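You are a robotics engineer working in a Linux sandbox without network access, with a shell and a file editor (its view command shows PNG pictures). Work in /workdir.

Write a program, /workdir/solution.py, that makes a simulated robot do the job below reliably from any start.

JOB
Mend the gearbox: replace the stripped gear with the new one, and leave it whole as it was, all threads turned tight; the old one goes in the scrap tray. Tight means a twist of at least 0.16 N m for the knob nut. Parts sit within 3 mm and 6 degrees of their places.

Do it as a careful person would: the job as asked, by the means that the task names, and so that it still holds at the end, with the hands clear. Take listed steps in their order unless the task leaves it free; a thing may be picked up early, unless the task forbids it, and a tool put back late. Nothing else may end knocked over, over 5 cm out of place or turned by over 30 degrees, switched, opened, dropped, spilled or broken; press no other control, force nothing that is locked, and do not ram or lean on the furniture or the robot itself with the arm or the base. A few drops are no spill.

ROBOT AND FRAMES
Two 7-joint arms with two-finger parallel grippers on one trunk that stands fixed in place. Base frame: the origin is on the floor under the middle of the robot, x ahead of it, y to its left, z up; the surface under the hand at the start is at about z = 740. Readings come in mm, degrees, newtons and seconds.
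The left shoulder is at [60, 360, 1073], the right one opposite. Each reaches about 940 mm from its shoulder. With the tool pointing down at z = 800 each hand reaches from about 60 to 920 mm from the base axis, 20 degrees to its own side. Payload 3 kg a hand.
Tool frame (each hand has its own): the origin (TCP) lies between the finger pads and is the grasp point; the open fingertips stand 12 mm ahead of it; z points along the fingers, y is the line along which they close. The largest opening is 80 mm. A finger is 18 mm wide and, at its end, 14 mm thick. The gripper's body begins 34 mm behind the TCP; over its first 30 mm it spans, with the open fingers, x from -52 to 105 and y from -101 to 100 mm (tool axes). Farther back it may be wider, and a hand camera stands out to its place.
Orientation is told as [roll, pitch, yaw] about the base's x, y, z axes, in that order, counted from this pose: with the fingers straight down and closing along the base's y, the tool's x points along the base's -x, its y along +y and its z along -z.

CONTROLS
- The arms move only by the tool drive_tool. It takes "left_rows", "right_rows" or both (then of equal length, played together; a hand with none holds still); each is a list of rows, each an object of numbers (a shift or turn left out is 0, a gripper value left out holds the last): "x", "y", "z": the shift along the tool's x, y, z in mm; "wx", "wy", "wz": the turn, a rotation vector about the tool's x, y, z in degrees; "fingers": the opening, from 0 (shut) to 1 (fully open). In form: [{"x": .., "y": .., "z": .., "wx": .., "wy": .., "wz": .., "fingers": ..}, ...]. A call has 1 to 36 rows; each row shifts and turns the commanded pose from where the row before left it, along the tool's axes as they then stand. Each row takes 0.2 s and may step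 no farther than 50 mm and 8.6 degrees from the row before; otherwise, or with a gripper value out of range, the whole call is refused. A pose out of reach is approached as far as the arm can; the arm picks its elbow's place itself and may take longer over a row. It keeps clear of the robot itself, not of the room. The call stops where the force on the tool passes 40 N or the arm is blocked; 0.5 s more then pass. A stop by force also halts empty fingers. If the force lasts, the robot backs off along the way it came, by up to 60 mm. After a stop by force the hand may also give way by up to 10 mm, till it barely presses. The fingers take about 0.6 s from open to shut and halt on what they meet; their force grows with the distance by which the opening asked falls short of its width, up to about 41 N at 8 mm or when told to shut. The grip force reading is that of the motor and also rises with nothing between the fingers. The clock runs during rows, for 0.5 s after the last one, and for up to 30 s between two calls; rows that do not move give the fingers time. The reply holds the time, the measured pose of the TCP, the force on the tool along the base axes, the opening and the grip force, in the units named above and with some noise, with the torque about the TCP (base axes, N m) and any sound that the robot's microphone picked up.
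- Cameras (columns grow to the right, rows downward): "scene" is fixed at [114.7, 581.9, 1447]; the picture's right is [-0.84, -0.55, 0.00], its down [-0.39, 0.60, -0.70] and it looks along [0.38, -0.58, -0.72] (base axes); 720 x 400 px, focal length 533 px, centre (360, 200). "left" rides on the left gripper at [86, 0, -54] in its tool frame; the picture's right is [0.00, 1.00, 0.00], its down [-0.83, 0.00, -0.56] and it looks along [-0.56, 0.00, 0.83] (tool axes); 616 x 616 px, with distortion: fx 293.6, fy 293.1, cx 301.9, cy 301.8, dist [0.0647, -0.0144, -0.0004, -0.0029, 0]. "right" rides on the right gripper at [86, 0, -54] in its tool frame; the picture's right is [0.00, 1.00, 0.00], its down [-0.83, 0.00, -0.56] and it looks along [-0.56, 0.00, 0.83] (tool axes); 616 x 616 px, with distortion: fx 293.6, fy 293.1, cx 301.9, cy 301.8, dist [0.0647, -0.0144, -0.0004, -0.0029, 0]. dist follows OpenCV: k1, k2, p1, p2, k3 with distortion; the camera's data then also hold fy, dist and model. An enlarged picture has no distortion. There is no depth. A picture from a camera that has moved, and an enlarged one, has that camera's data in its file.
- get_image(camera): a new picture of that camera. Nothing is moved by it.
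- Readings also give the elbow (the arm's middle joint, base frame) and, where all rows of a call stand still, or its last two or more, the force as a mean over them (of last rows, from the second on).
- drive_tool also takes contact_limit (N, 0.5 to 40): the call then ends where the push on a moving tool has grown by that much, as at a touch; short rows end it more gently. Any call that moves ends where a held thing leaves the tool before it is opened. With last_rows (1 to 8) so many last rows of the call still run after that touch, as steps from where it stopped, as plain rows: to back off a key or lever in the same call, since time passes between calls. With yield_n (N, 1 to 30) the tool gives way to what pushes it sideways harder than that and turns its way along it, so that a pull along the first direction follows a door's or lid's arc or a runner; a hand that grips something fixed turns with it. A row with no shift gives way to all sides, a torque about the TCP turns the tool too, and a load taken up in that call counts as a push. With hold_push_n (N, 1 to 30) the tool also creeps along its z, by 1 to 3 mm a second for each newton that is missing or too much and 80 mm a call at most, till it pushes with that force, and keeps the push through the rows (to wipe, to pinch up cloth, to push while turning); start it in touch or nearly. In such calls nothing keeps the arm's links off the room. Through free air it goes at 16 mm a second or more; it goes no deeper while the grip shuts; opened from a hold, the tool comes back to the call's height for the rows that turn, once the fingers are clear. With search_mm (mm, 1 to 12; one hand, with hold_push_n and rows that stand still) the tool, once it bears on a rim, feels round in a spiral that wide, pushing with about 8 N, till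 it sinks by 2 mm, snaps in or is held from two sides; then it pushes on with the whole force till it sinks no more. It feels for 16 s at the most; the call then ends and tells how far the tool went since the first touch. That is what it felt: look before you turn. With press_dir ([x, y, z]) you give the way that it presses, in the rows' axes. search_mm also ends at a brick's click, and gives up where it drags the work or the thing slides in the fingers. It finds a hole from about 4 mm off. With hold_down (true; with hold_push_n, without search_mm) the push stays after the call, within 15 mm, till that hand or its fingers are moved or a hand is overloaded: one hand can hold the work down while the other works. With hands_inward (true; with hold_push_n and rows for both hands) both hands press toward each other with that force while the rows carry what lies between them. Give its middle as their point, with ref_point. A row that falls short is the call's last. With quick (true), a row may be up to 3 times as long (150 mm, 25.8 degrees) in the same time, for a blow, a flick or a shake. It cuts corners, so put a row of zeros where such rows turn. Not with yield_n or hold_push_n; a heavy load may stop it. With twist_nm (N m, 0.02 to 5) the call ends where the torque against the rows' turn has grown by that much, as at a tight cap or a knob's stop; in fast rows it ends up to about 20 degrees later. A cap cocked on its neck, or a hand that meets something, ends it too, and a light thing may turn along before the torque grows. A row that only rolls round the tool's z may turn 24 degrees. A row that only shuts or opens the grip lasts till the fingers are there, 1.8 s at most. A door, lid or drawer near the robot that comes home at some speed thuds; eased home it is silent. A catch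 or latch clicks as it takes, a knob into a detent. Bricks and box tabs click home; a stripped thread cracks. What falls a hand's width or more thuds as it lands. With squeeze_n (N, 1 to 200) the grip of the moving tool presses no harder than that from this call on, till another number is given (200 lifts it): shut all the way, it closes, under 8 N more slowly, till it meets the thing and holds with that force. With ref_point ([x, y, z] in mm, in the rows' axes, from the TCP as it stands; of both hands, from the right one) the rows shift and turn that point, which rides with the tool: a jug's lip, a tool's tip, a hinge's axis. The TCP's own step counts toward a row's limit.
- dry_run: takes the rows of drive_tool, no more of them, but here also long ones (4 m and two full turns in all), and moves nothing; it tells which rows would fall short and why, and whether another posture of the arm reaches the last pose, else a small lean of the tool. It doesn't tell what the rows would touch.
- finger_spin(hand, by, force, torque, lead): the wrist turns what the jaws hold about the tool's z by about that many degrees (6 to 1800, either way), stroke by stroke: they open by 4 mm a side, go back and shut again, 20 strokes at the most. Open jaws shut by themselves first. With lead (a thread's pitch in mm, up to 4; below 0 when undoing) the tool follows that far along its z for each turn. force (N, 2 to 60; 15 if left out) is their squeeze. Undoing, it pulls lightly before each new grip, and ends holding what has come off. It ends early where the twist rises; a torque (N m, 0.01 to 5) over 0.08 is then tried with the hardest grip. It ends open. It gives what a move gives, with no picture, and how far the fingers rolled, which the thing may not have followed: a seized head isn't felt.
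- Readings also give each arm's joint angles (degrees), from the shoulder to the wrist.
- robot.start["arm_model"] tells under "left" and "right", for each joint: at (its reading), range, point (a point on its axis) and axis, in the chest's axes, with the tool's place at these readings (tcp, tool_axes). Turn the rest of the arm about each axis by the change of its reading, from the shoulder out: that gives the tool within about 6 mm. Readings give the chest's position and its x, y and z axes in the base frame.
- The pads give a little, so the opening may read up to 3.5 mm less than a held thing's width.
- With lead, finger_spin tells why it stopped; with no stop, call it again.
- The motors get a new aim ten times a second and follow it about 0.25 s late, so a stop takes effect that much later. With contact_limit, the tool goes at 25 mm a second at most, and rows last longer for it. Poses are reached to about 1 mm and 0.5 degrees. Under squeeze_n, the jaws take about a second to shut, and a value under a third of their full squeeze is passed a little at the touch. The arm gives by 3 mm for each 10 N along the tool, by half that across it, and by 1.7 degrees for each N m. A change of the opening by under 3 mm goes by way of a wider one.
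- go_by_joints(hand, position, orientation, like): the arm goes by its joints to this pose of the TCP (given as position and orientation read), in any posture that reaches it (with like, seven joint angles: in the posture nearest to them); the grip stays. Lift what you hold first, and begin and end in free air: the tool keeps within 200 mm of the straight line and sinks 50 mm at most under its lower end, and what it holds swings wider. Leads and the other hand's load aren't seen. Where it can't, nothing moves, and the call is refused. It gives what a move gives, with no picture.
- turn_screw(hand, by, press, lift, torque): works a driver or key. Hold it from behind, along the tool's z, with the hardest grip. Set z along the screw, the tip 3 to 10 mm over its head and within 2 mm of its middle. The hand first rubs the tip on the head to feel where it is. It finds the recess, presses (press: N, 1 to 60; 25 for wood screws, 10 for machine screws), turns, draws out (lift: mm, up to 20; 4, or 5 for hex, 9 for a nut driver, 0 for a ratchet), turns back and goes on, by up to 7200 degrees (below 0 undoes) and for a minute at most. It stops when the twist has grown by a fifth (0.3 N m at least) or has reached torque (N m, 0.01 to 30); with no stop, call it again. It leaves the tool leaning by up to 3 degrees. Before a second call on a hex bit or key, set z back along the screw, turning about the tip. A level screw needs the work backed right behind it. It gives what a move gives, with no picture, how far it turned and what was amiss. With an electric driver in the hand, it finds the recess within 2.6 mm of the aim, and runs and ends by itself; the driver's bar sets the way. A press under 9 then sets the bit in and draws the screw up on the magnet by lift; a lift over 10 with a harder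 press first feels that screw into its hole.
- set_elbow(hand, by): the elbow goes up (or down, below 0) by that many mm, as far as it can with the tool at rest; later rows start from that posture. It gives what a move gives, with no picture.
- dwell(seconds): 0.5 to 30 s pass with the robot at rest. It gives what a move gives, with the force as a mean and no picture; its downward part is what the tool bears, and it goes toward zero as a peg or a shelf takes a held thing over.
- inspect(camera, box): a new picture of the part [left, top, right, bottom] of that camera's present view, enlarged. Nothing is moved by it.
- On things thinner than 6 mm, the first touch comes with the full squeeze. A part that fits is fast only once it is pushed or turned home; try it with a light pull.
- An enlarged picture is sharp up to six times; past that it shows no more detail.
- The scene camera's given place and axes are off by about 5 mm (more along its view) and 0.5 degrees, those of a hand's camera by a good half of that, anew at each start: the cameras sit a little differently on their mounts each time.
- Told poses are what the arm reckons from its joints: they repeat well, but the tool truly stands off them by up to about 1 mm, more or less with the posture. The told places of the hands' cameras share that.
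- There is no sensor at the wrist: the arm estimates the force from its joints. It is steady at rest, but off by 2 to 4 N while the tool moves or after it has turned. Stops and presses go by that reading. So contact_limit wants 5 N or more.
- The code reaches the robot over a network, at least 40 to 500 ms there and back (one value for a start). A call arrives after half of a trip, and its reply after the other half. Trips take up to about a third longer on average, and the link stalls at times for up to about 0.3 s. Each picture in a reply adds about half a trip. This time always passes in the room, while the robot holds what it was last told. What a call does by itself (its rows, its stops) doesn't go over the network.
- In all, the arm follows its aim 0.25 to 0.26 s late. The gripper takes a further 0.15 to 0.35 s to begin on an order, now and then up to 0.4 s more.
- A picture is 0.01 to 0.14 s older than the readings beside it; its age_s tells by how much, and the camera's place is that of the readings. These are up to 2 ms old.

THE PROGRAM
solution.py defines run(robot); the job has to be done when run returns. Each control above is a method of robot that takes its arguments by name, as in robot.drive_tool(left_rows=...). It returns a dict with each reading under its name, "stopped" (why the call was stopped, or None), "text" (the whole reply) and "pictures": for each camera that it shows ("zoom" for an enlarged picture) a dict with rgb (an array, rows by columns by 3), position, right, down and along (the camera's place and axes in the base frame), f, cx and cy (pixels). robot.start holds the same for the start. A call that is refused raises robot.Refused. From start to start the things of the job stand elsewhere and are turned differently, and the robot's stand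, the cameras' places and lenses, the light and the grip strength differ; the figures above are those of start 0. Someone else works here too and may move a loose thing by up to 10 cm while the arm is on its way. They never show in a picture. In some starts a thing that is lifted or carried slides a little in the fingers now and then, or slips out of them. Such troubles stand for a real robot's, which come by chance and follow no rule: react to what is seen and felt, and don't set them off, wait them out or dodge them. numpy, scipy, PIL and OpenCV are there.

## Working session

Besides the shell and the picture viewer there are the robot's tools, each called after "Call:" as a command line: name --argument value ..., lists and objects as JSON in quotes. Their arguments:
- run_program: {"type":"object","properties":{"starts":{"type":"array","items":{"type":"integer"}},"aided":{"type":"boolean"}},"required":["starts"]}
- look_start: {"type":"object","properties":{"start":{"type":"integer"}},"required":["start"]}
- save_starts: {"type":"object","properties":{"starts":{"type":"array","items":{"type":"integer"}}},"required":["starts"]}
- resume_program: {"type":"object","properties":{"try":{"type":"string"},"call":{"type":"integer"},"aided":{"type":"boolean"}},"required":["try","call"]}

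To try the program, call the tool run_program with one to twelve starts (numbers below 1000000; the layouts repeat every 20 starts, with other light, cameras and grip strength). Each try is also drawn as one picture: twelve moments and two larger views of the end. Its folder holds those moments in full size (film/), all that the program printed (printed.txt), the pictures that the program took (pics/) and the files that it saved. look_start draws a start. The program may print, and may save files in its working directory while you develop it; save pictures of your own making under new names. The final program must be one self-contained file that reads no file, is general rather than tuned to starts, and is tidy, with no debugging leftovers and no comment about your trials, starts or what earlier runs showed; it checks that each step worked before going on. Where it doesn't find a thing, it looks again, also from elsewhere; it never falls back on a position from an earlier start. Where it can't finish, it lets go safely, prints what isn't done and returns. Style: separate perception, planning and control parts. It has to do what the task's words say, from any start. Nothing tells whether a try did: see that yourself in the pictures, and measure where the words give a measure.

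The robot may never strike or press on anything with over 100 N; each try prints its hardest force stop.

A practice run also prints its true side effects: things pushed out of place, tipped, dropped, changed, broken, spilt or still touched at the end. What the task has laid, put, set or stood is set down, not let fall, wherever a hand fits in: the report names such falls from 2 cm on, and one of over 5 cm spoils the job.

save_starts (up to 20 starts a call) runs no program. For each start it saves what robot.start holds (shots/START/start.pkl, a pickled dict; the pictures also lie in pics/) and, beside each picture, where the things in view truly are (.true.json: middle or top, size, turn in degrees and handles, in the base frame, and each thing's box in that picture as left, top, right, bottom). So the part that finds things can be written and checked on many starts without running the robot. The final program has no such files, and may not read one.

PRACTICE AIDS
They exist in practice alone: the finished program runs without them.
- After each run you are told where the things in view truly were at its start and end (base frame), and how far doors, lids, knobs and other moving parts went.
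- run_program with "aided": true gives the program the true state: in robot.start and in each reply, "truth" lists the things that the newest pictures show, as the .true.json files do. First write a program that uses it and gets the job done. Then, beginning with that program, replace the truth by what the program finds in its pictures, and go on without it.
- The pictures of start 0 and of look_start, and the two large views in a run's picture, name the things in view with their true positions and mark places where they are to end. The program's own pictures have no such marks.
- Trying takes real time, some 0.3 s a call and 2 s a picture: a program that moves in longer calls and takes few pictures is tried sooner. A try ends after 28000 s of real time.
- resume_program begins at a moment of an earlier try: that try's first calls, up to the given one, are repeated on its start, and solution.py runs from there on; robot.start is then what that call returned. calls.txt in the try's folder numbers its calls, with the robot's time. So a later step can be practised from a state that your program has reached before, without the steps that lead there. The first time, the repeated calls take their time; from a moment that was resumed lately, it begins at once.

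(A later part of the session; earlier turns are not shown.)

```bash
cd /workdir && cat src/50_plan.py src/60_arm.py
```

```text
# ======================================================================================
# Planning: where the hand has room
# ======================================================================================

SHOULDER = np.array([60.0, 360.0])
EASY_REACH = (360.0, 760.0)   # from the shoulder, seen from above
AMPLE_ROOM = 9.0
TRAVEL_ROOM = 12.0
HAND_TURNS = span(120, 15)
HAND_LEANS = (0, 4, -4, 8, -8, 14, -14, 20, -20)


def gap_to(boxes, points):
    """The least distance between some boxes and some points."""
    gaps = [norm(np.maximum(np.maximum(low - points, points - high), 0), axis=1) for low, high in boxes]
    return np.min(gaps, initial=100.0)


def lowest_point(boxes, tool):
    return min(apply(tool, grid(*box.T))[:, 2].min() for box in boxes)


def strain(tool):
    """What a pose costs in twist of the wrist and stretch of the arm, weighed as mm of room."""
    reach = norm(tool[:2, 3] - SHOULDER)
    twist = abs(hand_yaw(tool) - EASY_YAW)
    return twist / 90 + max(twist - 110, 0) / 5 + abs(reach - np.clip(reach, *EASY_REACH)) / 8


def working_opening(kind):
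    return kind.grip_width + 18


class Bench:
    """What is known of the things on the table, and the plans that follow from it."""

    def __init__(self):
        self.housing = Thing("gearbox", HOUSING)
        self.nuts = [Thing("knob nut", NUT, seat) for seat in NUT_SEATS]
        self.cover = Thing("cover", COVER, COVER_SEAT)
        self.orange_gear = Thing("orange gear", ORANGE_GEAR, ORANGE_SEAT)
        self.old_gear = Thing("stripped gear", OLD_GEAR, MIDDLE_SEAT)
        self.new_gear = Thing("new gear", NEW_GEAR, MIDDLE_SEAT)
        self.blue_gear = Thing("blue gear", BLUE_GEAR)
        self.tray = Thing("scrap tray", TRAY)
        self.rails = Thing("cover rest", RAILS)
        self.things = [self.housing, *self.nuts, self.cover, self.orange_gear, self.old_gear,
                       self.new_gear, self.blue_gear, self.tray, self.rails]
        self.leaflet = np.empty((0, 3))
        self.bare = None

    @property
    def gearbox(self):
        return self.housing.pose

    @property
    def level(self):
        """The height of the board."""
        return self.gearbox[2, 3]

    def note_gearbox(self, gearbox):
        """Enters the gearbox, still whole, at this pose."""
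        self.housing.pose = gearbox
        self.blue_gear.pose = gearbox @ BLUE_GEAR_PLACE
        for thing in (*self.nuts, self.cover, self.orange_gear, self.old_gear):
            thing.pose = thing.seat.pose(gearbox)

    def note_leaflet(self, foot):
        points = grid([-3.0], span(400, 8), np.arange(0, LEAFLET_HEIGHT, 6))
        points[:, 0] += LEAFLET_LEAN * points[:, 2]
        self.leaflet = apply(foot, points)

    def others(self, *without):
        return [thing for thing in self.things if thing not in without and thing.pose is not None]

    def is_seated(self, thing):
        seat = thing.seat.pose(self.gearbox)
        return (flat_distance(thing.pose, seat) < 3.5 and abs(thing.pose[2, 3] - seat[2, 3]) < 2.0
                and tilt_of(thing.pose) < 4.0)

    def is_in_tray(self, thing):
        x, y, z = apply(inv(self.tray.pose), thing.pose[:3, 3])
        return bool((np.abs([x, y]) < TRAY.shape.half - thing.kind.shape.radius).all()) and z < TRAY_FLOOR + 6

    def obstacles(self, without):
        return np.vstack([self.leaflet] + [apply(thing.pose, thing.kind.shape.skin)
                                           for thing in self.others(without)])

    @staticmethod
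    def _near(points, tool):
        """The points within the hand's sweep, in tool axes."""
        return apply(inv(tool), points[norm(points[:, :2] - tool[:2, 3], axis=1) < 170])

    def _roomiest(self, options, thing, floor):
        """Of options (cost, tool pose) for handling a thing, the pose with most room for its cost."""
        points = self.obstacles(thing)
        fingers = finger_boxes(working_opening(thing.kind))
        best, best_merit = None, -np.inf
        for cost, tool in sorted(options, key=lambda option: option[0]):
            if AMPLE_ROOM - cost <= best_merit:
                break
            near = self._near(points, tool)
            finger_room = min(gap_to(fingers, near), 2 * (lowest_point(fingers, tool) - floor))
            body_room = min(gap_to(BODY_BOXES, near), lowest_point(BODY_BOXES, tool) - self.level)
            room = min(body_room, 4 * finger_room, AMPLE_ROOM)
            if room > 1 and room - cost > best_merit:
                best, best_merit = tool, room - cost
        return best

    def grasp(self, thing):
        """The tool's pose for taking a thing from where it lies."""
        kind = thing.kind
        base = pose(thing.pose[:3, 3]) if tilt_of(thing.pose) < 3 else unspun(thing.pose)
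        if kind.teeth:
            stances = grid(EASY_YAW + HAND_TURNS, HAND_LEANS)
        else:
            stances = grid(yaw_of(inv(base) @ thing.pose) + np.array([0, 180]), [0])
        options = []
        for rank, height in enumerate(kind.grip_heights):
            for yaw, lean in stances:
                hand = hand_pose((0, 0, 0), yaw, lean)
                tool = base @ shifted(hand, UP * (height - lowest_point(finger_boxes(0), hand)))
                options.append((strain(tool) + abs(lean) / 7 + 1.5 * rank, tool))
        floor = min(self.level, thing.pose[2, 3] + 1)
        tool = self._roomiest(options, thing, floor)
        if tool is None:
            raise Trouble(f"the hand has no room to take the {thing.name}")
        return tool

    def placing(self, thing, grip, places):
        """The tool's pose that puts a thing, held at grip, at the best of some (cost, pose), or None."""
        options = []
        for cost, place in places:
            tool = place @ inv(grip)
            twists = EASY_YAW + HAND_TURNS - hand_yaw(tool) if thing.kind.teeth else [0.0]
            tools = [turned(tool, turn(z=twist), place[:3, 3]) for twist in twists]
            options += [(cost + strain(each), each) for each in tools]
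        return self._roomiest(options, thing, -np.inf)

    def parking_places(self, thing, shunned=()):
        """Free places for a part near its seat, as (cost, pose); the cover has its rails."""
        shape = thing.kind.shape
        home = thing.seat.pose(self.gearbox)
        taken = cKDTree(self.obstacles(thing)[:, :2])
        places = []
        for spot in grid(span(330, 15), span(180, 15), [0.0]):
            place = self.gearbox @ pose(spot)
            outline = apply(place, shape.skin[::4])
            if self.bare[map_cells(outline)].min() > 14 and all(distance(place, bad) > 60 for bad in shunned):
                elbow_room = taken.query(outline[:, :2])[0].min()
                if elbow_room > 20:
                    way = flat_distance(place, home) + 1.3 * abs(spot[1])
                    places.append((way / 80 + max(45 - elbow_room, 0) / 10, place))
        if thing is self.cover and self.rails.pose is not None and not shunned:
            for spot in grid(span(27, 9), span(10, 5), [RAILS.shape.height]):
                rest = self.rails.pose @ pose(spot)
                if self._is_free(shape, rest, thing):
                    places += [(norm(spot[:2] / [30, 10]) - 5, place) for place in spun(rest, 360, 2)]
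        return sorted(places, key=lambda entry: entry[0])[:150]

    def _is_free(self, shape, place, thing):
        box = np.array([[*-shape.half, 0], [*shape.half, shape.height]])
        return all(gap_to([box], apply(inv(place) @ other.pose, other.kind.shape.skin)) > 5
                   for other in self.others(thing, self.rails))

    def tray_places(self):
        return [(norm(spot[:2]) / 25, self.tray.pose @ pose(spot))
                for spot in grid(span(30, 10), span(14, 7), [TRAY_FLOOR])]

    def travel_height(self, start, end, opening, load, grip):
        """The lowest height at which the hand and its load pass freely from one pose to another."""
        boxes = [*BODY_BOXES, *finger_boxes(opening)]
        if load is not None:
            held = apply(grip, load.kind.shape.skin)
            boxes.append(np.array([held.min(0), held.max(0)]))
        points = self.obstacles(load)
        path = [start, *poses_between(start, end, 15.0, 8.0)]
        height = max(start[2, 3], end[2, 3])
        for tool in path:
            while gap_to(boxes, self._near(points, at_height(tool, height))) < TRAVEL_ROOM:
                height += 4
        return height

    def calibration_poses(self):
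        """Poses that show the knob nuts from well-spread directions."""
        stances = (((0, 30, 140), 90, 0), ((-45, 0, 150), 0, 24), ((-45, 0, 140), 0, 0),
                   ((-70, 0, 150), 0, -22), ((0, -30, 140), -90, 0))
        return [self.gearbox @ hand_pose(*stance) for stance in stances]

    def lookout(self, point, height=250.0):
        """A pose within easy reach from which the camera looks down on a point's surroundings."""
        tool = hand_pose((*point[:2], self.level + height), EASY_YAW)
        offset = apply(tool, (0.4 * height - 65, 0, 0))[:2] - SHOULDER
        tool[:2, 3] = SHOULDER + offset * np.clip(norm(offset), *EASY_REACH) / norm(offset)
        return tool

    def survey_poses(self):
        return [self.lookout(self.gearbox[:3, 3] + (0, offset, 0)) for offset in (-200, 20, 240)]

    def pin_viewpoints(self, tool, seat, place):
        """Two poses that show a pin past the part which the tool is to put on its seat."""
        height = tool[2, 3] - seat.height + HOUSING.shape.height + 24
        level_hand = hand_pose((*place[:2], height), hand_yaw(tool))
        return [pose(apply(level_hand, (-30, side, 0)), tool[:3, :3]) for side in (-40, 40)]


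# ======================================================================================
# Control: one arm and its fingers
# ======================================================================================

ROWS_PER_CALL = 36
ROW_TWIST = 8.0               # degrees a row may turn; a pure roll may go faster
ROW_ROLL = 23.8


class Arm:
    def __init__(self, robot, side):
        self.robot, self.side = robot, side
        self.held_width = None
        self._read(robot.start)

    def _read(self, reply):
        tilt = Rotation.from_euler("xyz", reply[f"{self.side}_orientation"], degrees=True).as_matrix()
        self.pose = turned(hand_pose(reply[f"{self.side}_position"], 0.0), tilt)
        self.opening = reply[f"{self.side}_gripper_width"]
        self.torque = reply[f"{self.side}_ft_torque"][2]

    def _drive(self, rows, **limits):
        """Plays the rows, and tells whether they ran to their end."""
        for first in range(0, len(rows), ROWS_PER_CALL):
            reply = self.robot.drive_tool(**{f"{self.side}_rows": rows[first:first + ROWS_PER_CALL]}, **limits)
            self._read(reply)
            if self.held_width and self.opening < 0.6 * self.held_width:
                self.held_width = None
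                raise Mishap("it slipped out of the fingers")
            if reply["stopped"]:
                return False
        return True

    def _rows(self, path):
        rows = []
        for start, end in zip([self.pose, *path], path):
            step = [*apply(inv(start), end[:3, 3]), *turn_between(start, end)]
            rows.append(dict(zip(("x", "y", "z", "wx", "wy", "wz"), map(float, step))))
        return rows

    @staticmethod
    def _fingers(opening):
        return {"fingers": float(opening / FULL_OPENING)}

    def follow(self, path, rests=0, **limits):
        """Goes through the poses, and tells whether it got through without a stop."""
        return self._drive(self._rows(path) + [{"z": 0.0}] * rests, **limits)

    def go(self, target, opening=None):
        """Goes straight to a pose through free air."""
        for attempt in range(4):
            if opening is None and distance(self.pose, target) < 2 and norm(turn_between(self.pose, target)) < 1:
                return
            rows = self._rows(poses_between(self.pose, target, 28 if self.held_width else 42, ROW_TWIST))
            if opening is not None:
                rows[0].update(self._fingers(opening))
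                opening = None
            self._drive(rows + [{"z": 0.0}], **({"contact_limit": 12} if attempt else {}))
        if distance(self.pose, target) > 6:
            raise Trouble(f"the {self.side} hand did not get to {np.round(target[:3, 3]).tolist()}")

    def feel_to(self, target, step=4.0, force=8.0):
        """Goes slowly to a pose, and tells whether it got there without meeting anything."""
        return self.follow(poses_between(self.pose, target, step, 4.0), contact_limit=force)

    def settle(self, target, tolerance=0.35):
        """Takes out the last fraction of a millimetre."""
        for _ in range(4):
            if flat_distance(self.pose, target) < tolerance and distance(self.pose, target) < 2 * tolerance:
                return
            self.follow(poses_between(self.pose, target, 4.0, 2.0))

    def close(self):
        self._drive([self._fingers(0)])
        self.held_width = self.opening if self.opening > 3 else None

    def open(self, opening):
        self.held_width = None
        self._drive([self._fingers(opening)])

    def roll(self, degrees, opening, sink=0.0, pace=ROW_ROLL, start=None, **limits):
        """From a pose near by, sets the fingers and rolls the wrist, clockwise as seen from above."""
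        count = int(abs(degrees) / pace) + 1
        rows = [] if start is None else self._rows(poses_between(self.pose, start, 4.0, ROW_TWIST))
        rows += [self._fingers(opening)] + [{"wz": degrees / count, "z": sink / count}] * count
        return self._drive(rows, **limits)

    def twist_and_release(self, degrees, opening):
        """Rolls a little further and lets go; returns the twist that was let go, free of drift."""
        self._drive([{"wz": degrees}])
        loaded = self.torque
        self.open(opening)
        return loaded - self.torque
```

```bash
cd /workdir && cat src/70_job.py
```

```text
# ======================================================================================
# Skills: looking, taking, putting and screwing, each with its check
# ======================================================================================

HIGH = 1080.0
RIGHT_REST = hand_pose((400, -480, HIGH), 0.0)
OVERVIEWS = [hand_pose((x, y, HIGH), 0.0) for x, y in ((400, 100), (430, 380), (480, -120), (560, 120))]
HOVER = 32.0                  # over a grasp, for the look before it
STROKE = 190.0                # of the wrist between two grips on a nut
STROKE_LEAD = STROKE / 360 * THREAD_PITCH
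SPINNING_GRIP = NUT.grip_width - 3.5
SPINNING_GAP = NUT.grip_width + 12
TIGHT = 0.22                  # N m; the margin over the job's 0.16 covers the reading's noise


class Mechanic:
    def __init__(self, robot):
        self.arm, self.idle_arm = Arm(robot, "left"), Arm(robot, "right")
        self.eye = Eye(robot, self.arm)
        self.bench = Bench()
        self.load = None          # the thing in the hand
        self.grip = None          # its pose in the tool's axes

    # ---- getting about

    def travel(self, target, opening=None):
        """Up, across and down, clear of all that is known to stand on the table."""
        widest = max(self.arm.opening, opening or 0)
        height = self.bench.travel_height(self.arm.pose, target, widest, self.load, self.grip)
        self.arm.go(at_height(self.arm.pose, height))
        self.arm.go(at_height(target, height), opening)
        self.arm.go(target)

    def rise(self, height):
        self.arm.go(shifted(self.arm.pose, UP * height))

    # ---- looking

    def find_gearbox(self):
        """Finds the gearbox by its cover, and measures it and the camera's mount by its nuts."""
        for arm, rest in ((self.idle_arm, RIGHT_REST), (self.arm, OVERVIEWS[0])):
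            arm.go(at_height(arm.pose, max(arm.pose[2, 3], HIGH)))
            arm.go(rest)
        for overview in OVERVIEWS:
            self.arm.go(overview)
            view = self.eye.wide_view()
            cover = self.eye.spot(COVER, view, TABLE_HEIGHT + BOARD_THICKNESS + COVER_SEAT.height)
            if cover is not None:
                break
        else:
            raise Trouble("the gearbox was not found")
        self.bench.note_gearbox(shifted(cover, -UP * COVER_SEAT.height))
        self.eye.balance_colours(view, self.bench.gearbox)
        first, second = self.eye.calibrate(self._sight_nuts(), np.ptp(COVER_SEAT.places))
        yaw = np.degrees(np.arctan2(*(second - first)[1::-1]))
        self.bench.note_gearbox(level_pose((first + second) / 2 - UP * (NUT_SEATS[0].height + NUT.shape.height), yaw))

    def _sight_nuts(self):
        sightings = []
        for viewpoint in self.bench.calibration_poses():
            self.arm.go(viewpoint)
            for index, nut in enumerate(self.bench.nuts):
                found, view = self.eye.examine(NUT, [nut.pose], 10, LEVEL)
                if found is not None:
                    sightings.append((view, index, apply(found, UP * NUT.shape.height)))
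        self.arm.go(self.bench.lookout(self.bench.gearbox[:3, 3], 180))
        if min(sum(index == wanted for _, index, _ in sightings) for wanted in (0, 1)) < 3:
            raise Trouble("the knob nuts were not seen on the gearbox")
        return sightings

    def survey(self):
        """Finds the other things, the bare parts of the board and the leaflet."""
        bench, views = self.bench, []
        for lookout in bench.survey_poses():
            self.arm.go(lookout)
            views.append(self.eye.wide_view())
            for thing in (bench.new_gear, bench.tray, bench.rails):
                if thing.pose is None:
                    thing.pose = self.eye.spot(thing.kind, views[-1], bench.level, 2)
        bench.bare = self.eye.bare_board(views, bench.level)
        foot = self.eye.leaflet_foot(views, bench.gearbox)
        if foot is not None:
            bench.note_leaflet(foot)
        for thing in (bench.new_gear, bench.tray):
            if thing.pose is None:
                self.seek(thing)

    def see(self, thing, reach=4.0, freedom=FREE):
        """Tells whether a thing is where it was last seen, and notes its exact pose."""
        covers = [(self.load.kind.shape, self.arm.pose @ self.grip)] if self.load else []
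        found, _ = self.eye.examine(thing.kind, [thing.pose], reach, freedom, covers)
        if found is not None:
            thing.pose = found
        return found is not None

    def seek(self, thing):
        """Looks for a thing, first round its last place and then all over the board."""
        bench = self.bench
        lookouts = [shifted(lookout, (-40, 60, -30)) for lookout in bench.survey_poses()]
        if thing.pose is not None:
            lookouts.insert(0, bench.lookout(thing.pose[:3, 3], 170))
        twins = [other.pose for other in bench.others(thing) if other.kind is thing.kind]
        heights = [0.0] + ([RAILS.shape.height, thing.seat.height] if thing.seat else [])
        for lookout in lookouts:
            self.travel(lookout, None if self.load else FULL_OPENING)
            view = self.eye.wide_view()
            for height in heights:
                found = self.eye.spot(thing.kind, view, bench.level + height, taken=twins)
                if found is not None:
                    thing.pose = found
                    return
        raise Trouble(f"the {thing.name} was not found")

    def see_load(self):
        """Measures how the load now sits in the fingers."""
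        found = self.eye.in_hand(self.load.kind, self.arm.pose @ self.grip)
        if found is None:
            raise Mishap("it does not sit properly in the fingers")
        self.load.pose = found
        self.grip = inv(self.arm.pose) @ found

    def measure_seat(self, thing, tool):
        """The exact pose of the load's seat; the gearbox has some play in its brackets."""
        seat, gearbox = thing.seat, self.bench.gearbox
        covers = [(other.kind.shape, other.pose) for other in self.bench.others(thing, self.bench.housing)
                  if other.kind.teeth and flat_distance(other.pose, gearbox) < 50]
        pins = []
        for place in seat.places:
            guess, views = gearbox @ pose((place, 0, seat.height)), []
            for viewpoint in self.bench.pin_viewpoints(tool, seat, guess[:3, 3]):
                self.travel(viewpoint)
                views.append(self.eye.pin_view(seat.pin, guess))
            pins.append(self.eye.locate_pin(seat.pin, guess, views, covers))
            if pins[-1] is None:
                raise Trouble(f"the place for the {thing.name} was not seen in the gearbox")
        yaw = yaw_of(gearbox) if len(pins) == 1 else np.degrees(np.arctan2(*(pins[1] - pins[0])[1::-1]))
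        return level_pose(np.mean(pins, 0), yaw)

    # ---- taking

    def transfer(self, thing, put):
        """Takes a thing and puts it away with put; after a mishap it begins again."""
        for _ in range(6):
            try:
                if self.load is not None:
                    self.put_down_by_feel()
                self.take(thing)
                put(thing)
                return
            except Mishap as mishap:
                print(f"{thing.name}: {mishap}; trying again")
                self.note_loss()
        raise Trouble(f"the {thing.name} could not be handled")

    def note_loss(self):
        """If the hand has lost its load, expects it on the board underneath."""
        if self.load is not None and self.arm.held_width is None:
            below = at_height(self.arm.pose @ self.grip, self.bench.level)
            self.load.pose, self.load = level_pose(below[:3, 3], yaw_of(below)), None
            self.lost = True

    def take(self, thing):
        if getattr(self, "lost", False):
            self.lost = False
            self.seek(thing)
        for _ in range(6):
            expected = thing.pose
            self.travel(shifted(self.bench.grasp(thing), HOVER * expected[:3, 2]), working_opening(thing.kind))
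            if not self.see(thing):
                self.seek(thing)
            elif distance(thing.pose, expected) > 3:
                continue
            elif thing.kind is NUT and flat_distance(thing.pose, thing.seat.pose(self.bench.gearbox)) < 4:
                self.unscrew(thing)
                return
            elif self._close_on(thing):
                self._lift(thing)
                return
        raise Trouble(f"the {thing.name} could not be taken")

    def _close_on(self, thing):
        """Goes down round a thing and grips it, unless it has been moved meanwhile."""
        hover, expected, grasp = self.arm.pose, thing.pose, self.bench.grasp(thing)
        if self.arm.feel_to(grasp, 5.0, 10.0) and self.see(thing) and distance(thing.pose, expected) < 2.5:
            self.arm.settle(at_height(shifted(grasp, thing.pose[:3, 3] - expected[:3, 3]), grasp[2, 3]), 0.5)
            self.arm.close()
            if abs(self.arm.opening - thing.kind.grip_width) < 5:
                self.load, self.grip = thing, inv(self.arm.pose) @ thing.pose
                return True
            self.arm.open(working_opening(thing.kind))
        self.arm.go(hover)
        return False

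    def _lift(self, thing):
        """Draws the load straight up; if it binds, it is eased by a slight twist."""
        goal = shifted(self.arm.pose, UP * 26)
        for twist in (0, 2, -2):
            if self.arm.feel_to(turned(goal, turn(z=twist if thing.kind.teeth else 0)), 5.0, 10.0):
                self.see_load()
                return
        raise Trouble(f"the {thing.name} does not come free")

    # ---- putting

    def _let_go(self):
        thing, self.load = self.load, None
        self.arm.open(working_opening(thing.kind))
        self.rise(HOVER)

    def _plan_placing(self, places):
        tool = self.bench.placing(self.load, self.grip, places)
        if tool is None:
            raise Mishap("held like this, the hand has no room to put it down")
        return tool

    def _lower_onto(self, place):
        """Lowers the load from just over a place, and tells whether it has come to stand there."""
        self.see_load()
        hinge = unspun(self.load.pose)[:3, :3].T
        tool = shifted(turned(self.arm.pose, hinge, self.load.pose[:3, 3]), place[:3, 3] - self.load.pose[:3, 3])
        for _ in range(2):
            self.arm.feel_to(shifted(tool, -0.6 * UP), 3.0, 6.0)
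            if self.arm.pose[2, 3] - tool[2, 3] < 2.5:
                break
        self.see_load()
        return self.load.pose[2, 3] - place[2, 3] < 3

    def park(self, thing):
        """Sets a part down beside the gearbox."""
        shunned = []
        for _ in range(3):
            tool = self._plan_placing(self.bench.parking_places(thing, shunned))
            place = tool @ self.grip
            self.travel(shifted(tool, UP * 22))
            if self._lower_onto(place):
                self._let_go()
                return
            shunned.append(place)
        raise Trouble(f"there is no free place for the {thing.name}")

    def put_down_by_feel(self):
        """Gets rid of a load that is held badly: lowers it over a free place until it touches."""
        place = self.bench.parking_places(self.load)[0][1]
        upright = hand_pose(place[:3, 3] + UP * FINGER_REACH, EASY_YAW)
        self.travel(shifted(upright, UP * 45))
        self.arm.feel_to(upright, 3.0, 6.0)
        self.load.pose = self.arm.pose @ self.grip
        self._let_go()

    def scrap(self, gear):
        """Lays a gear in the scrap tray."""
        bench = self.bench
        for _ in range(5):
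            expected = bench.tray.pose
            tool = self._plan_placing(bench.tray_places())
            place = tool @ self.grip
            self.travel(shifted(tool, UP * 36))
            if not self.see(bench.tray, 6.0, LEVEL):
                self.seek(bench.tray)
            elif flat_distance(bench.tray.pose, expected) < 5 and self._lower_onto(place):
                self._let_go()
                self.check_scrapped(gear)
                return
        raise Trouble(f"the {gear.name} could not be laid in the tray")

    def check_scrapped(self, gear):
        for thing, freedom in ((self.bench.tray, LEVEL), (gear, FREE)):
            if not self.see(thing, 6.0, freedom):
                self.seek(thing)
        if not self.bench.is_in_tray(gear):
            raise Mishap("it does not lie in the tray")

    def _bring_over_seat(self, thing):
        """Carries the load to just over its pins, and returns the measured seat."""
        tool = self._plan_placing([(0.0, thing.seat.pose(self.bench.gearbox))])
        seat = self.measure_seat(thing, tool)
        self.see_load()
        tool = self._plan_placing([(0.0, seat)])
        if thing.kind is NUT:
            tool = turned(tool, turn(z=EASY_YAW + STROKE / 2 - hand_yaw(tool)), seat[:3, 3])
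        self.travel(shifted(tool, UP * (thing.seat.pin.height + 13)))
        return seat

    def _align(self, goal):
        """Brings the load to a pose by sight, coming down on it in ever smaller steps."""
        for height in (4.0, 1.0, 0.5, 0.0, 0.0, 0.0):
            self.see_load()
            now = unspun(self.load.pose) if self.load.kind.teeth else self.load.pose
            wanted = pose(goal[:3, 3]) if self.load.kind.teeth else goal
            ends = [(-self.load.kind.shape.radius, 0, 0), (self.load.kind.shape.radius, 0, 0)]
            miss = np.abs(apply(now, ends) - apply(wanted, ends)).max(0)
            if norm(miss[:2]) < 0.35 and miss[2] < 1.8 and tilt_of(now) < 1.2:
                return
            tool = shifted(wanted, UP * height) @ inv(now) @ self.arm.pose
            self.arm.follow(poses_between(self.arm.pose, tool, 4.0, 2.0), rests=1, contact_limit=10)

    def fit(self, thing):
        """Slides a gear or the cover down over its pins, and lets go only once it is seated."""
        seat = self._bring_over_seat(thing)
        entry = thing.seat.pin.height + 2.0
        for offset in [(0.0, 0.0)] * 2 + list(circle(0.9, corners=6)):
            self._align(shifted(seat, (*offset, entry)))
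            if self._push_home(seat):
                self._let_go()
                if not (self.see(thing) and self.bench.is_seated(thing)):
                    raise Mishap("it has not stayed on its seat")
                return
            self.arm.feel_to(shifted(self.arm.pose, UP * (seat[2, 3] + entry + 6 - thing.pose[2, 3])), 5.0, 15.0)
        raise Mishap("it does not slide onto its seat")

    def _push_home(self, seat):
        """Presses the load lightly down; where tooth stands on tooth, turns it a little."""
        thing = self.load
        for twist in (0, 0, 3, 3, 3):
            gap = thing.pose[2, 3] - seat[2, 3]
            tool = turned(self.arm.pose, turn(z=twist), thing.pose[:3, 3])
            self.arm.follow([tool, *poses_between(tool, shifted(tool, -UP * (gap + 0.7)), 2.2, 2.0)], contact_limit=6)
            self.see_load()
            gap = thing.pose[2, 3] - seat[2, 3]
            if gap < 1.3:
                return True
            if gap > thing.seat.pin.height - 3 or (twist and not thing.kind.teeth):
                break
        return False

    # ---- screwing

    def _aim_at(self, nut, yaw):
        """Looks at a nut on its stud, and gives the pose that grips it on its axis."""
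        if not self.see(nut, 3.0, LEVEL):
            raise Mishap("it is no longer on its stud")
        return hand_pose(nut.pose[:3, 3] + UP * (NUT.grip_heights[0] + FINGER_REACH), yaw)

    def _rise_of(self, nut):
        return nut.pose[2, 3] - nut.seat.pose(self.bench.gearbox)[2, 3]

    def unscrew(self, nut):
        """Turns a nut off its stud, and ends holding it."""
        yaw = EASY_YAW - STROKE / 2
        nut.pose = pose(nut.pose[:3, 3])
        hold = self._aim_at(nut, yaw)
        needed = (THREAD_LENGTH - max(self._rise_of(nut) - 1, 0)) / STROKE_LEAD
        self.arm.go(shifted(hold, UP * HOVER), SPINNING_GAP)
        if not self.arm.feel_to(hold, 5.0, 10.0):
            raise Mishap("the fingers met something on the way down")
        for stroke in range(1, int(needed) + 9):
            self.arm.roll(-STROKE, 0 if stroke == 1 else SPINNING_GRIP, -STROKE_LEAD, start=self._aim_at(nut, yaw))
            nut.pose = shifted(nut.pose, UP * STROKE_LEAD)
            if stroke > needed and self._comes_free(nut):
                return
            self.arm.roll(STROKE, SPINNING_GAP)
        raise Trouble("a knob nut does not come off its stud")

    def _comes_free(self, nut):
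        """Lifts the gripped nut a little; it is free if the cover under it stays down."""
        cover, hold = self.bench.cover, self.arm.pose
        end = (nut.seat.places[0], 0, 0)
        if not self.see(cover):
            raise Trouble("the cover was not seen under the knob nut")
        before = cover.pose
        self.arm.follow(poses_between(hold, shifted(hold, UP * 4.5), 1.6, 2.0), rests=1)
        free = (self.arm.pose[2, 3] - hold[2, 3] > 2.5 and self.see(cover)
                and norm(apply(cover.pose, end) - apply(before, end)) < 1.6)
        cover.pose = before
        if free:
            self.load, self.grip = nut, inv(hold) @ nut.pose
            self.arm.close()
            self._lift(nut)
        else:
            self.arm.follow(poses_between(self.arm.pose, shifted(self.arm.pose, -UP * 4.5), 1.6, 2.0))
        return free

    def screw_on(self, nut):
        """Starts a nut on its stud, runs it down and turns it tight."""
        yaw = EASY_YAW + STROKE / 2
        self._start_thread(nut)
        for stroke in range(18):
            hold = self._aim_at(nut, yaw)
            nearly_down = (stroke + 2) * STROKE_LEAD > THREAD_LENGTH
            if self._rise_of(nut) < STROKE_LEAD * (2 if nearly_down else 1):
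                self._tighten(nut, yaw)
                return
            if stroke > 3 and self._rise_of(nut) > THREAD_LENGTH - 1:
                break
            self.arm.roll(STROKE, SPINNING_GRIP, STROKE_LEAD, start=hold)
            self.arm.roll(hand_yaw(self.arm.pose) - yaw, SPINNING_GAP)
        raise Mishap("its thread has not caught")

    def _start_thread(self, nut):
        """Sets the nut on the stud's end and gives it a first turn under a light push."""
        seat = self._bring_over_seat(nut)
        self._align(shifted(seat, UP * (nut.seat.pin.height + 2.0)))
        start = shifted(self.arm.pose, UP * (seat[2, 3] + THREAD_LENGTH - 0.8 - nut.pose[2, 3]))
        swing = [shifted(turned(start, turn(z=-angle), nut.pose[:3, 3]), -UP * angle / 180)
                 for angle in np.arange(0, 130, ROW_TWIST)]
        self.arm.follow(poses_between(self.arm.pose, start, 1.5, 2.0) + swing)
        self.load, self.arm.held_width = None, None
        nut.pose = pose(seat[:3, 3] + UP * THREAD_LENGTH)
        self.arm.open(SPINNING_GAP)
        self.arm.go(self._aim_at(nut, EASY_YAW + STROKE / 2))

    def _tighten(self, nut, yaw):
        """Turns slowly until the twist rises, and measures the twist that the nut then bears."""
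        for _ in range(10):
            self.arm.roll(STROKE, 0, STROKE_LEAD, 6.0, self._aim_at(nut, yaw), twist_nm=TIGHT + 0.04)
            twist = self.arm.twist_and_release(6.0, SPINNING_GAP)
            if twist >= TIGHT and self.see(nut, 3.0, LEVEL) and self.bench.is_seated(nut):
                print(f"knob nut: tight at {twist:.2f} N m")
                self.rise(HOVER)
                return
            self.arm.roll(hand_yaw(self.arm.pose) - yaw, SPINNING_GAP)
        raise Trouble("a knob nut does not get tight")

    # ---- ending

    def check_work(self):
        bench = self.bench
        self.travel(bench.lookout(bench.tray.pose[:3, 3], 130), FULL_OPENING)
        try:
            self.check_scrapped(bench.old_gear)
        except Mishap:
            self.transfer(bench.old_gear, self.scrap)
        self.travel(bench.lookout(bench.gearbox[:3, 3], 170), FULL_OPENING)
        for thing in (bench.cover, *bench.nuts):
            if not (self.see(thing) and bench.is_seated(thing)):
                raise Trouble(f"the {thing.name} was not seen in its place")

    def withdraw(self):
        """Sets down what is still in the hand, and takes the hand clear."""
        self.note_loss()
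        if self.load is not None:
            self.put_down_by_feel()
        self.arm.open(min(self.arm.opening + 12, FULL_OPENING))
        self.arm.go(at_height(self.arm.pose, HIGH - 40))


# ======================================================================================
# The job
# ======================================================================================

def run(robot):
    mechanic = Mechanic(robot)
    bench = mechanic.bench

    def move(thing, put):
        return lambda: mechanic.transfer(thing, put)

    steps = [
        ("find the gearbox", mechanic.find_gearbox),
        ("find the new gear and the scrap tray", mechanic.survey),
        ("take off the first knob nut", move(bench.nuts[0], mechanic.park)),
        ("take off the second knob nut", move(bench.nuts[1], mechanic.park)),
        ("take off the cover", move(bench.cover, mechanic.park)),
        ("take out the orange gear", move(bench.orange_gear, mechanic.park)),
        ("lay the stripped gear in the scrap tray", move(bench.old_gear, mechanic.scrap)),
        ("fit the new gear", move(bench.new_gear, mechanic.fit)),
        ("put the orange gear back", move(bench.orange_gear, mechanic.fit)),
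        ("put the cover back", move(bench.cover, mechanic.fit)),
        ("screw the first knob nut tight", move(bench.nuts[0], mechanic.screw_on)),
        ("screw the second knob nut tight", move(bench.nuts[1], mechanic.screw_on)),
        ("check the finished work", mechanic.check_work),
    ]
    try:
        while steps:
            steps[0][1]()
            del steps[0]
        print("The gearbox is mended, and the stripped gear lies in the scrap tray.")
    except (Trouble, robot.Refused) as trouble:
        print(f"Stopped: {trouble}. Not done: {'; '.join(name for name, _ in steps)}.")
    try:
        mechanic.withdraw()
    except (Trouble, Mishap, robot.Refused) as trouble:
        print(f"The hand could not be taken clear: {trouble}.")
```

```bash
cd /workdir && for r in runs/011_*; do echo == $r; grep -E "RAILS|LEAFLET|PRINT" $r/log.txt | cut -c1-170; done; cat dev/ld.py; cat dev/sh.py; cat dev/t7.py; cat dev/lay.py
```

```text
== runs/011_start1
28   FIT examine<spot<survey RAILS [397.41, -30.37, 748.92] y89.9 t0.0 s0.48 cpu0.2
29   FIT examine<spot<survey RAILS [397.45, 79.61, 748.84] y90.0 t0.0 s0.97 cpu0.1
34   FIT examine<spot<survey RAILS [397.33, 79.5, 748.83] y90.0 t0.0 s0.95 cpu0.2
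35   FIT examine<spot<survey RAILS [396.72, 188.89, 747.04] y-90.0 t0.0 s0.47 cpu0.2
39   FIT examine<spot<survey RAILS [397.15, 79.82, 748.9] y90.0 t0.0 s0.93 cpu0.2
40   FIT examine<spot<survey RAILS [395.66, 184.95, 744.54] y-90.0 t0.0 s0.48 cpu0.2
  LEAFLET [668.38, 92.9, 739.34] y-2.5 t0.0 [24, 31, 37]
PRINT Stopped: there is no free place for the cover. Not done: take off the cover; take out the orange gear; lay the stripped gear in the scrap tray; fit the new gear; pu
== runs/011_start12
28   FIT examine<spot<survey RAILS [347.93, -32.23, 748.1] y-89.8 t0.0 s0.53 cpu0.2
29   FIT examine<spot<survey RAILS [347.56, 77.75, 747.89] y90.2 t0.0 s0.97 cpu0.1
33   FIT examine<spot<survey RAILS [348.92, 77.94, 748.9] y90.1 t0.0 s0.94 cpu0.2
34   FIT examine<spot<survey RAILS [348.12, 187.4, 747.35] y-89.8 t0.0 s0.43 cpu0.2
37   FIT examine<spot<survey RAILS [349.96, 78.8, 749.44] y90.1 t0.0 s0.93 cpu0.2
38   FIT examine<spot<survey RAILS [348.49, 185.13, 745.96] y90.2 t0.0 s0.47 cpu0.2
  LEAFLET [622.1, 92.18, 738.73] y-2.3 t0.0 [24, 31, 36]
PRINT Stopped: there is no free place for the cover. Not done: take off the cover; take out the orange gear; lay the stripped gear in the scrap tray; fit the new gear; pu
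== runs/011_start13
28   FIT examine<spot<survey RAILS [398.82, -29.79, 747.43] y-90.0 t0.0 s0.48 cpu0.2
29   FIT examine<spot<survey RAILS [398.79, 80.22, 747.23] y-90.0 t0.0 s0.96 cpu0.1
34   FIT examine<spot<survey RAILS [398.73, 79.89, 748.55] y-90.1 t0.0 s0.95 cpu0.2
35   FIT examine<spot<survey RAILS [398.42, 189.53, 747.34] y-90.1 t0.0 s0.48 cpu0.2
39   FIT examine<spot<survey RAILS [398.72, 80.12, 748.39] y89.9 t0.0 s0.93 cpu0.2
40   FIT examine<spot<survey RAILS [290.28, 94.87, 745.57] y179.5 t0.0 s0.27 cpu0.2
  LEAFLET [663.73, 101.62, 739.33] y0.4 t0.0 [24, 31, 37]
PRINT Stopped: there is no free place for the cover. Not done: take off the cover; take out the orange gear; lay the stripped gear in the scrap tray; fit the new gear; pu
== runs/011_start14
28   FIT examine<spot<survey RAILS [448.31, -130.6, 748.43] y-90.0 t0.0 s0.48 cpu0.2
29   FIT examine<spot<survey RAILS [731.42, -86.35, 749.38] y88.8 t0.0 s0.06 cpu0.2
34   FIT examine<spot<survey RAILS [448.6, -20.77, 749.07] y89.9 t0.0 s0.95 cpu0.2
35   FIT examine<spot<survey RAILS [447.95, 88.6, 747.05] y-90.1 t0.0 s0.48 cpu0.2
39   FIT examine<spot<survey RAILS [448.64, -20.48, 749.1] y89.9 t0.0 s0.95 cpu0.2
40   FIT examine<spot<survey RAILS [447.65, 86.4, 746.2] y89.9 t0.0 s0.48 cpu0.2
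  LEAFLET [711.89, -3.22, 739.39] y-1.1 t0.0 [24, 31, 37]
PRINT Stopped: there is no free place for the cover. Not done: take off the cover; take out the orange gear; lay the stripped gear in the scrap tray; fit the new gear; pu
PRINT The hand could not be taken clear: it slipped out of the fingers.
== runs/011_start5
27   FIT examine<spot<survey RAILS [347.86, -31.06, 747.28] y-90.0 t0.0 s0.49 cpu0.2
28   FIT examine<spot<survey RAILS [347.79, 78.97, 747.28] y-89.9 t0.0 s0.96 cpu0.1
32   FIT examine<spot<survey RAILS [348.38, 78.35, 748.22] y-89.9 t0.0 s0.92 cpu0.2
33   FIT examine<spot<survey RAILS [348.53, 188.84, 749.45] y90.1 t0.0 s0.46 cpu0.2
36   FIT examine<spot<survey RAILS [348.98, 79.01, 748.5] y90.1 t0.0 s0.90 cpu0.2
37   FIT examine<spot<survey RAILS [348.18, -34.69, 746.0] y89.9 t0.0 s0.47 cpu0.2
  LEAFLET [621.58, 93.84, 738.91] y-1.9 t0.0 [23, 30, 35]
PRINT knob nut: tight at 0.45 N m
PRINT knob nut: tight at 0.46 N m
PRINT The gearbox is mended, and the stripped gear lies in the scrap tray.
== runs/011_start7
29   FIT examine<spot<survey RAILS [348.45, 70.31, 748.81] y-89.9 t0.0 s0.47 cpu0.2
30   FIT examine<spot<survey RAILS [348.36, 180.32, 748.92] y-89.9 t0.0 s0.95 cpu0.1
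34   FIT examine<spot<survey RAILS [348.35, 180.03, 748.7] y90.0 t0.0 s0.96 cpu0.2
35   FIT examine<spot<survey RAILS [347.52, 289.46, 747.0] y90.0 t0.0 s0.42 cpu0.2
38   FIT examine<spot<survey RAILS [348.14, 180.04, 748.64] y90.0 t0.0 s0.93 cpu0.2
39   FIT examine<spot<survey RAILS [347.06, 286.72, 745.67] y90.0 t0.0 s0.47 cpu0.2
  LEAFLET [611.47, 195.4, 739.29] y-2.0 t0.0 [25, 32, 37]
PRINT cover: it slipped out of the fingers; trying again
PRINT knob nut: tight at 0.22 N m
PRINT knob nut: tight at 0.27 N m
PRINT The gearbox is mended, and the stripped gear lies in the scrap tray.
import glob,pickle
exec(''.join(open(f).read() for f in sorted(glob.glob('/workdir/src/*.py'))))
np.set_printoptions(suppress=True,precision=2,linewidth=160)
def rd(p,o): return pose(p,Rotation.from_euler('xyz',o,degrees=True).as_matrix()@np.diag([-1.,1,-1]))
def load(pat,err=None):
    d=pickle.load(open(sorted(glob.glob('/workdir/runs/'+pat))[0],'rb'))
    v=View(d['pic'],inv(rd(d['p'],d['o']))@View.told_pose(d['pic']),np.eye(4) if err is None else err,d['w']); v.truth=d['truth']; return v
def draw(v,*items,covers=()):
    im=v.rgb.copy()
    for sh,fr in items:
        p,n=v.edges_of(sh,fr,covers)
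        for q in v.project(apply(fr,p)): cv2.circle(im,tuple(np.round(q*8).astype(int)),7,(255,0,255),-1,cv2.LINE_AA,3)
    return im
def show(ims,cols=4,size=460,out='/workdir/pics/a.png'):
    ims=[cv2.resize(i,(size,size),interpolation=cv2.INTER_AREA) for i in ims]
    while len(ims)%cols: ims.append(0*ims[0])
    cv2.imwrite(out,np.vstack([np.hstack(ims[i:i+cols]) for i in range(0,len(ims),cols)])[...,::-1])

import json,time
def fits(run):
    out=[]
    with open(f'/workdir/runs/{run}/fits.pkl','rb') as f:
        while True:
            try: out.append(pickle.load(f))
            except EOFError: return out
MOUNT=pose((86.1,0,-53.4),np.array([[0,1,0],[-.8269,0,-.5624],[-.5624,0,.8269]]).T)
def vw(run,n,error=np.eye(4),opening=80):
    calls=[int(l.split()[0]) for l in open(f'/workdir/runs/{run}/calls.txt') if 'inspect' in l]; files=sorted(glob.glob(f'/workdir/runs/{run}/pics/*_zoom.json'),key=lambda f:int(f.split('/')[-1].split('_')[0])); b=files[calls.index(n)-len(calls)][:-5]; j=json.load(open(b+'.json')); j['rgb']=cv2.imread(b+'.png')[...,::-1]
    return View(j,MOUNT,error,opening)
def fv(run,n):
    f=[f for f in fits(run) if n in f['n'] and 'pose' in f][-1]; return f,vw(run,n,f['error'],f['opening'])
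def eye_for(gains):
    e=Eye.__new__(Eye); e.gains=gains; return e
def shape_named(name): return globals()[name].shape if not name.startswith('PIN') else [s.pin for s in (MIDDLE_SEAT,ORANGE_SEAT,COVER_SEAT,NUT_SEATS[0]) if 'PIN%g'%s.pin.height==name][0]
def drawn(run,n):
    try: f,v=fv(run,n)
    except IndexError: return vw(run,n).rgb
    return draw(v,(shape_named(f['name']),f['pose']))
import sys
exec(open('/workdir/dev/ld.py').read())
ims=[];run=None
for a in sys.argv[3:]:
    if '_' in a: run=a
    else:
        im=drawn(run,int(a)) if a[0]!='r' else vw(run,int(a[1:])).rgb.copy(); cv2.putText(im,a,(5,25),0,.9,(255,255,0),2); ims.append(im)
show(ims,int(sys.argv[1]),int(sys.argv[2]))
exec(open('/workdir/dev/ld.py').read())
import sys,time; sys.path.insert(0,'dev'); from lay import things
for i in (0,3,7,10,12,17,18):
    th=things(i); b=Bench(); g=np.array([*th['gearbox base']['centre'][:2],750.]); b.note_gearbox(level_pose(g,-90))
    P=lambda n:level_pose([*th[n]['centre'][:2],750],th[n]['yaw'])
    b.new_gear.pose=P('new gear'); b.tray.pose=P('scrap tray'); b.rails.pose=b.gearbox@pose((20,-115,0))
    b.note_leaflet(level_pose([*th['gearbox leaflet']['centre'][:2],740],th['gearbox leaflet']['yaw']+90)@pose((-96,0,0)))
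    loc=apply(inv(b.gearbox),grid(MAP_X,MAP_Y,[750.])); bare=((abs(loc[:,0])<360)&(loc[:,1]>-185)&(loc[:,1]<115))
    for t in b.others(): bare&=~t.kind.shape.shades(apply(inv(t.pose),grid(MAP_X,MAP_Y,[750.])))
    b.bare=2*cv2.distanceTransform(bare.reshape(len(MAP_X),-1).astype('u1'),cv2.DIST_L2,5)
    out=[];t0=time.time()
    d=lambda T:f"{(T[:3,3]-g).round().astype(int).tolist()}/{hand_yaw(T):.0f}/{180-tilt_of(T):.0f}".replace(' ','') if T is not None else 'None'
    for t in [*b.nuts,b.cover,b.orange_gear,b.old_gear]:
        G=b.grasp(t); grip=inv(G)@t.pose; T=b.placing(t,grip,b.tray_places() if t is b.old_gear else b.parking_places(t)); h=b.travel_height(shifted(G,UP*26),shifted(T,UP*22),20,t,grip); t.pose=T@grip
        out.append((d(G)+'>' if i==0 else '')+d(T)+(f'h{h-750:.0f}' if i==0 else ''))
    for t in [b.new_gear]:
        G=b.grasp(t); grip=inv(G)@t.pose; T=b.placing(t,grip,[(0,t.seat.pose(b.gearbox))]); out.append('NEW '+d(G)+'>'+d(T)+f' room {gap_to(BODY_BOXES,b._near(b.obstacles(t),G)):.1f}')
    print(i,*out,round(time.time()-t0,1))
import json,pickle
import numpy as np
def things(i):
    th={}
    for c in ['scene','left','right']:
        for t in json.load(open(f'/workdir/shots/{i}/pics/000_{c}.true.json'))['things']:
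            if 'centre' in t: th[t['name']]=t
    return th
if __name__=='__main__':
  for i in range(40):
    th=things(i); s=pickle.load(open(f'/workdir/shots/{i}/start.pkl','rb'))
    g=np.array(th['gearbox base']['centre'])
    f=lambda n:(tuple(int(v) for v in (np.array(th[n]['centre'])-g)[:2]),int(th[n]['yaw'])) if n in th else None
    print(i,g[:2],'L',[int(v) for v in s['left_position']],int(s['left_orientation'][2]),'R',[int(v) for v in s['right_position']],'new',f('new gear'),'tray',f('scrap tray'),'leaf',f('gearbox leaflet'),'chest',[int(v) for v in s['chest position']])
```

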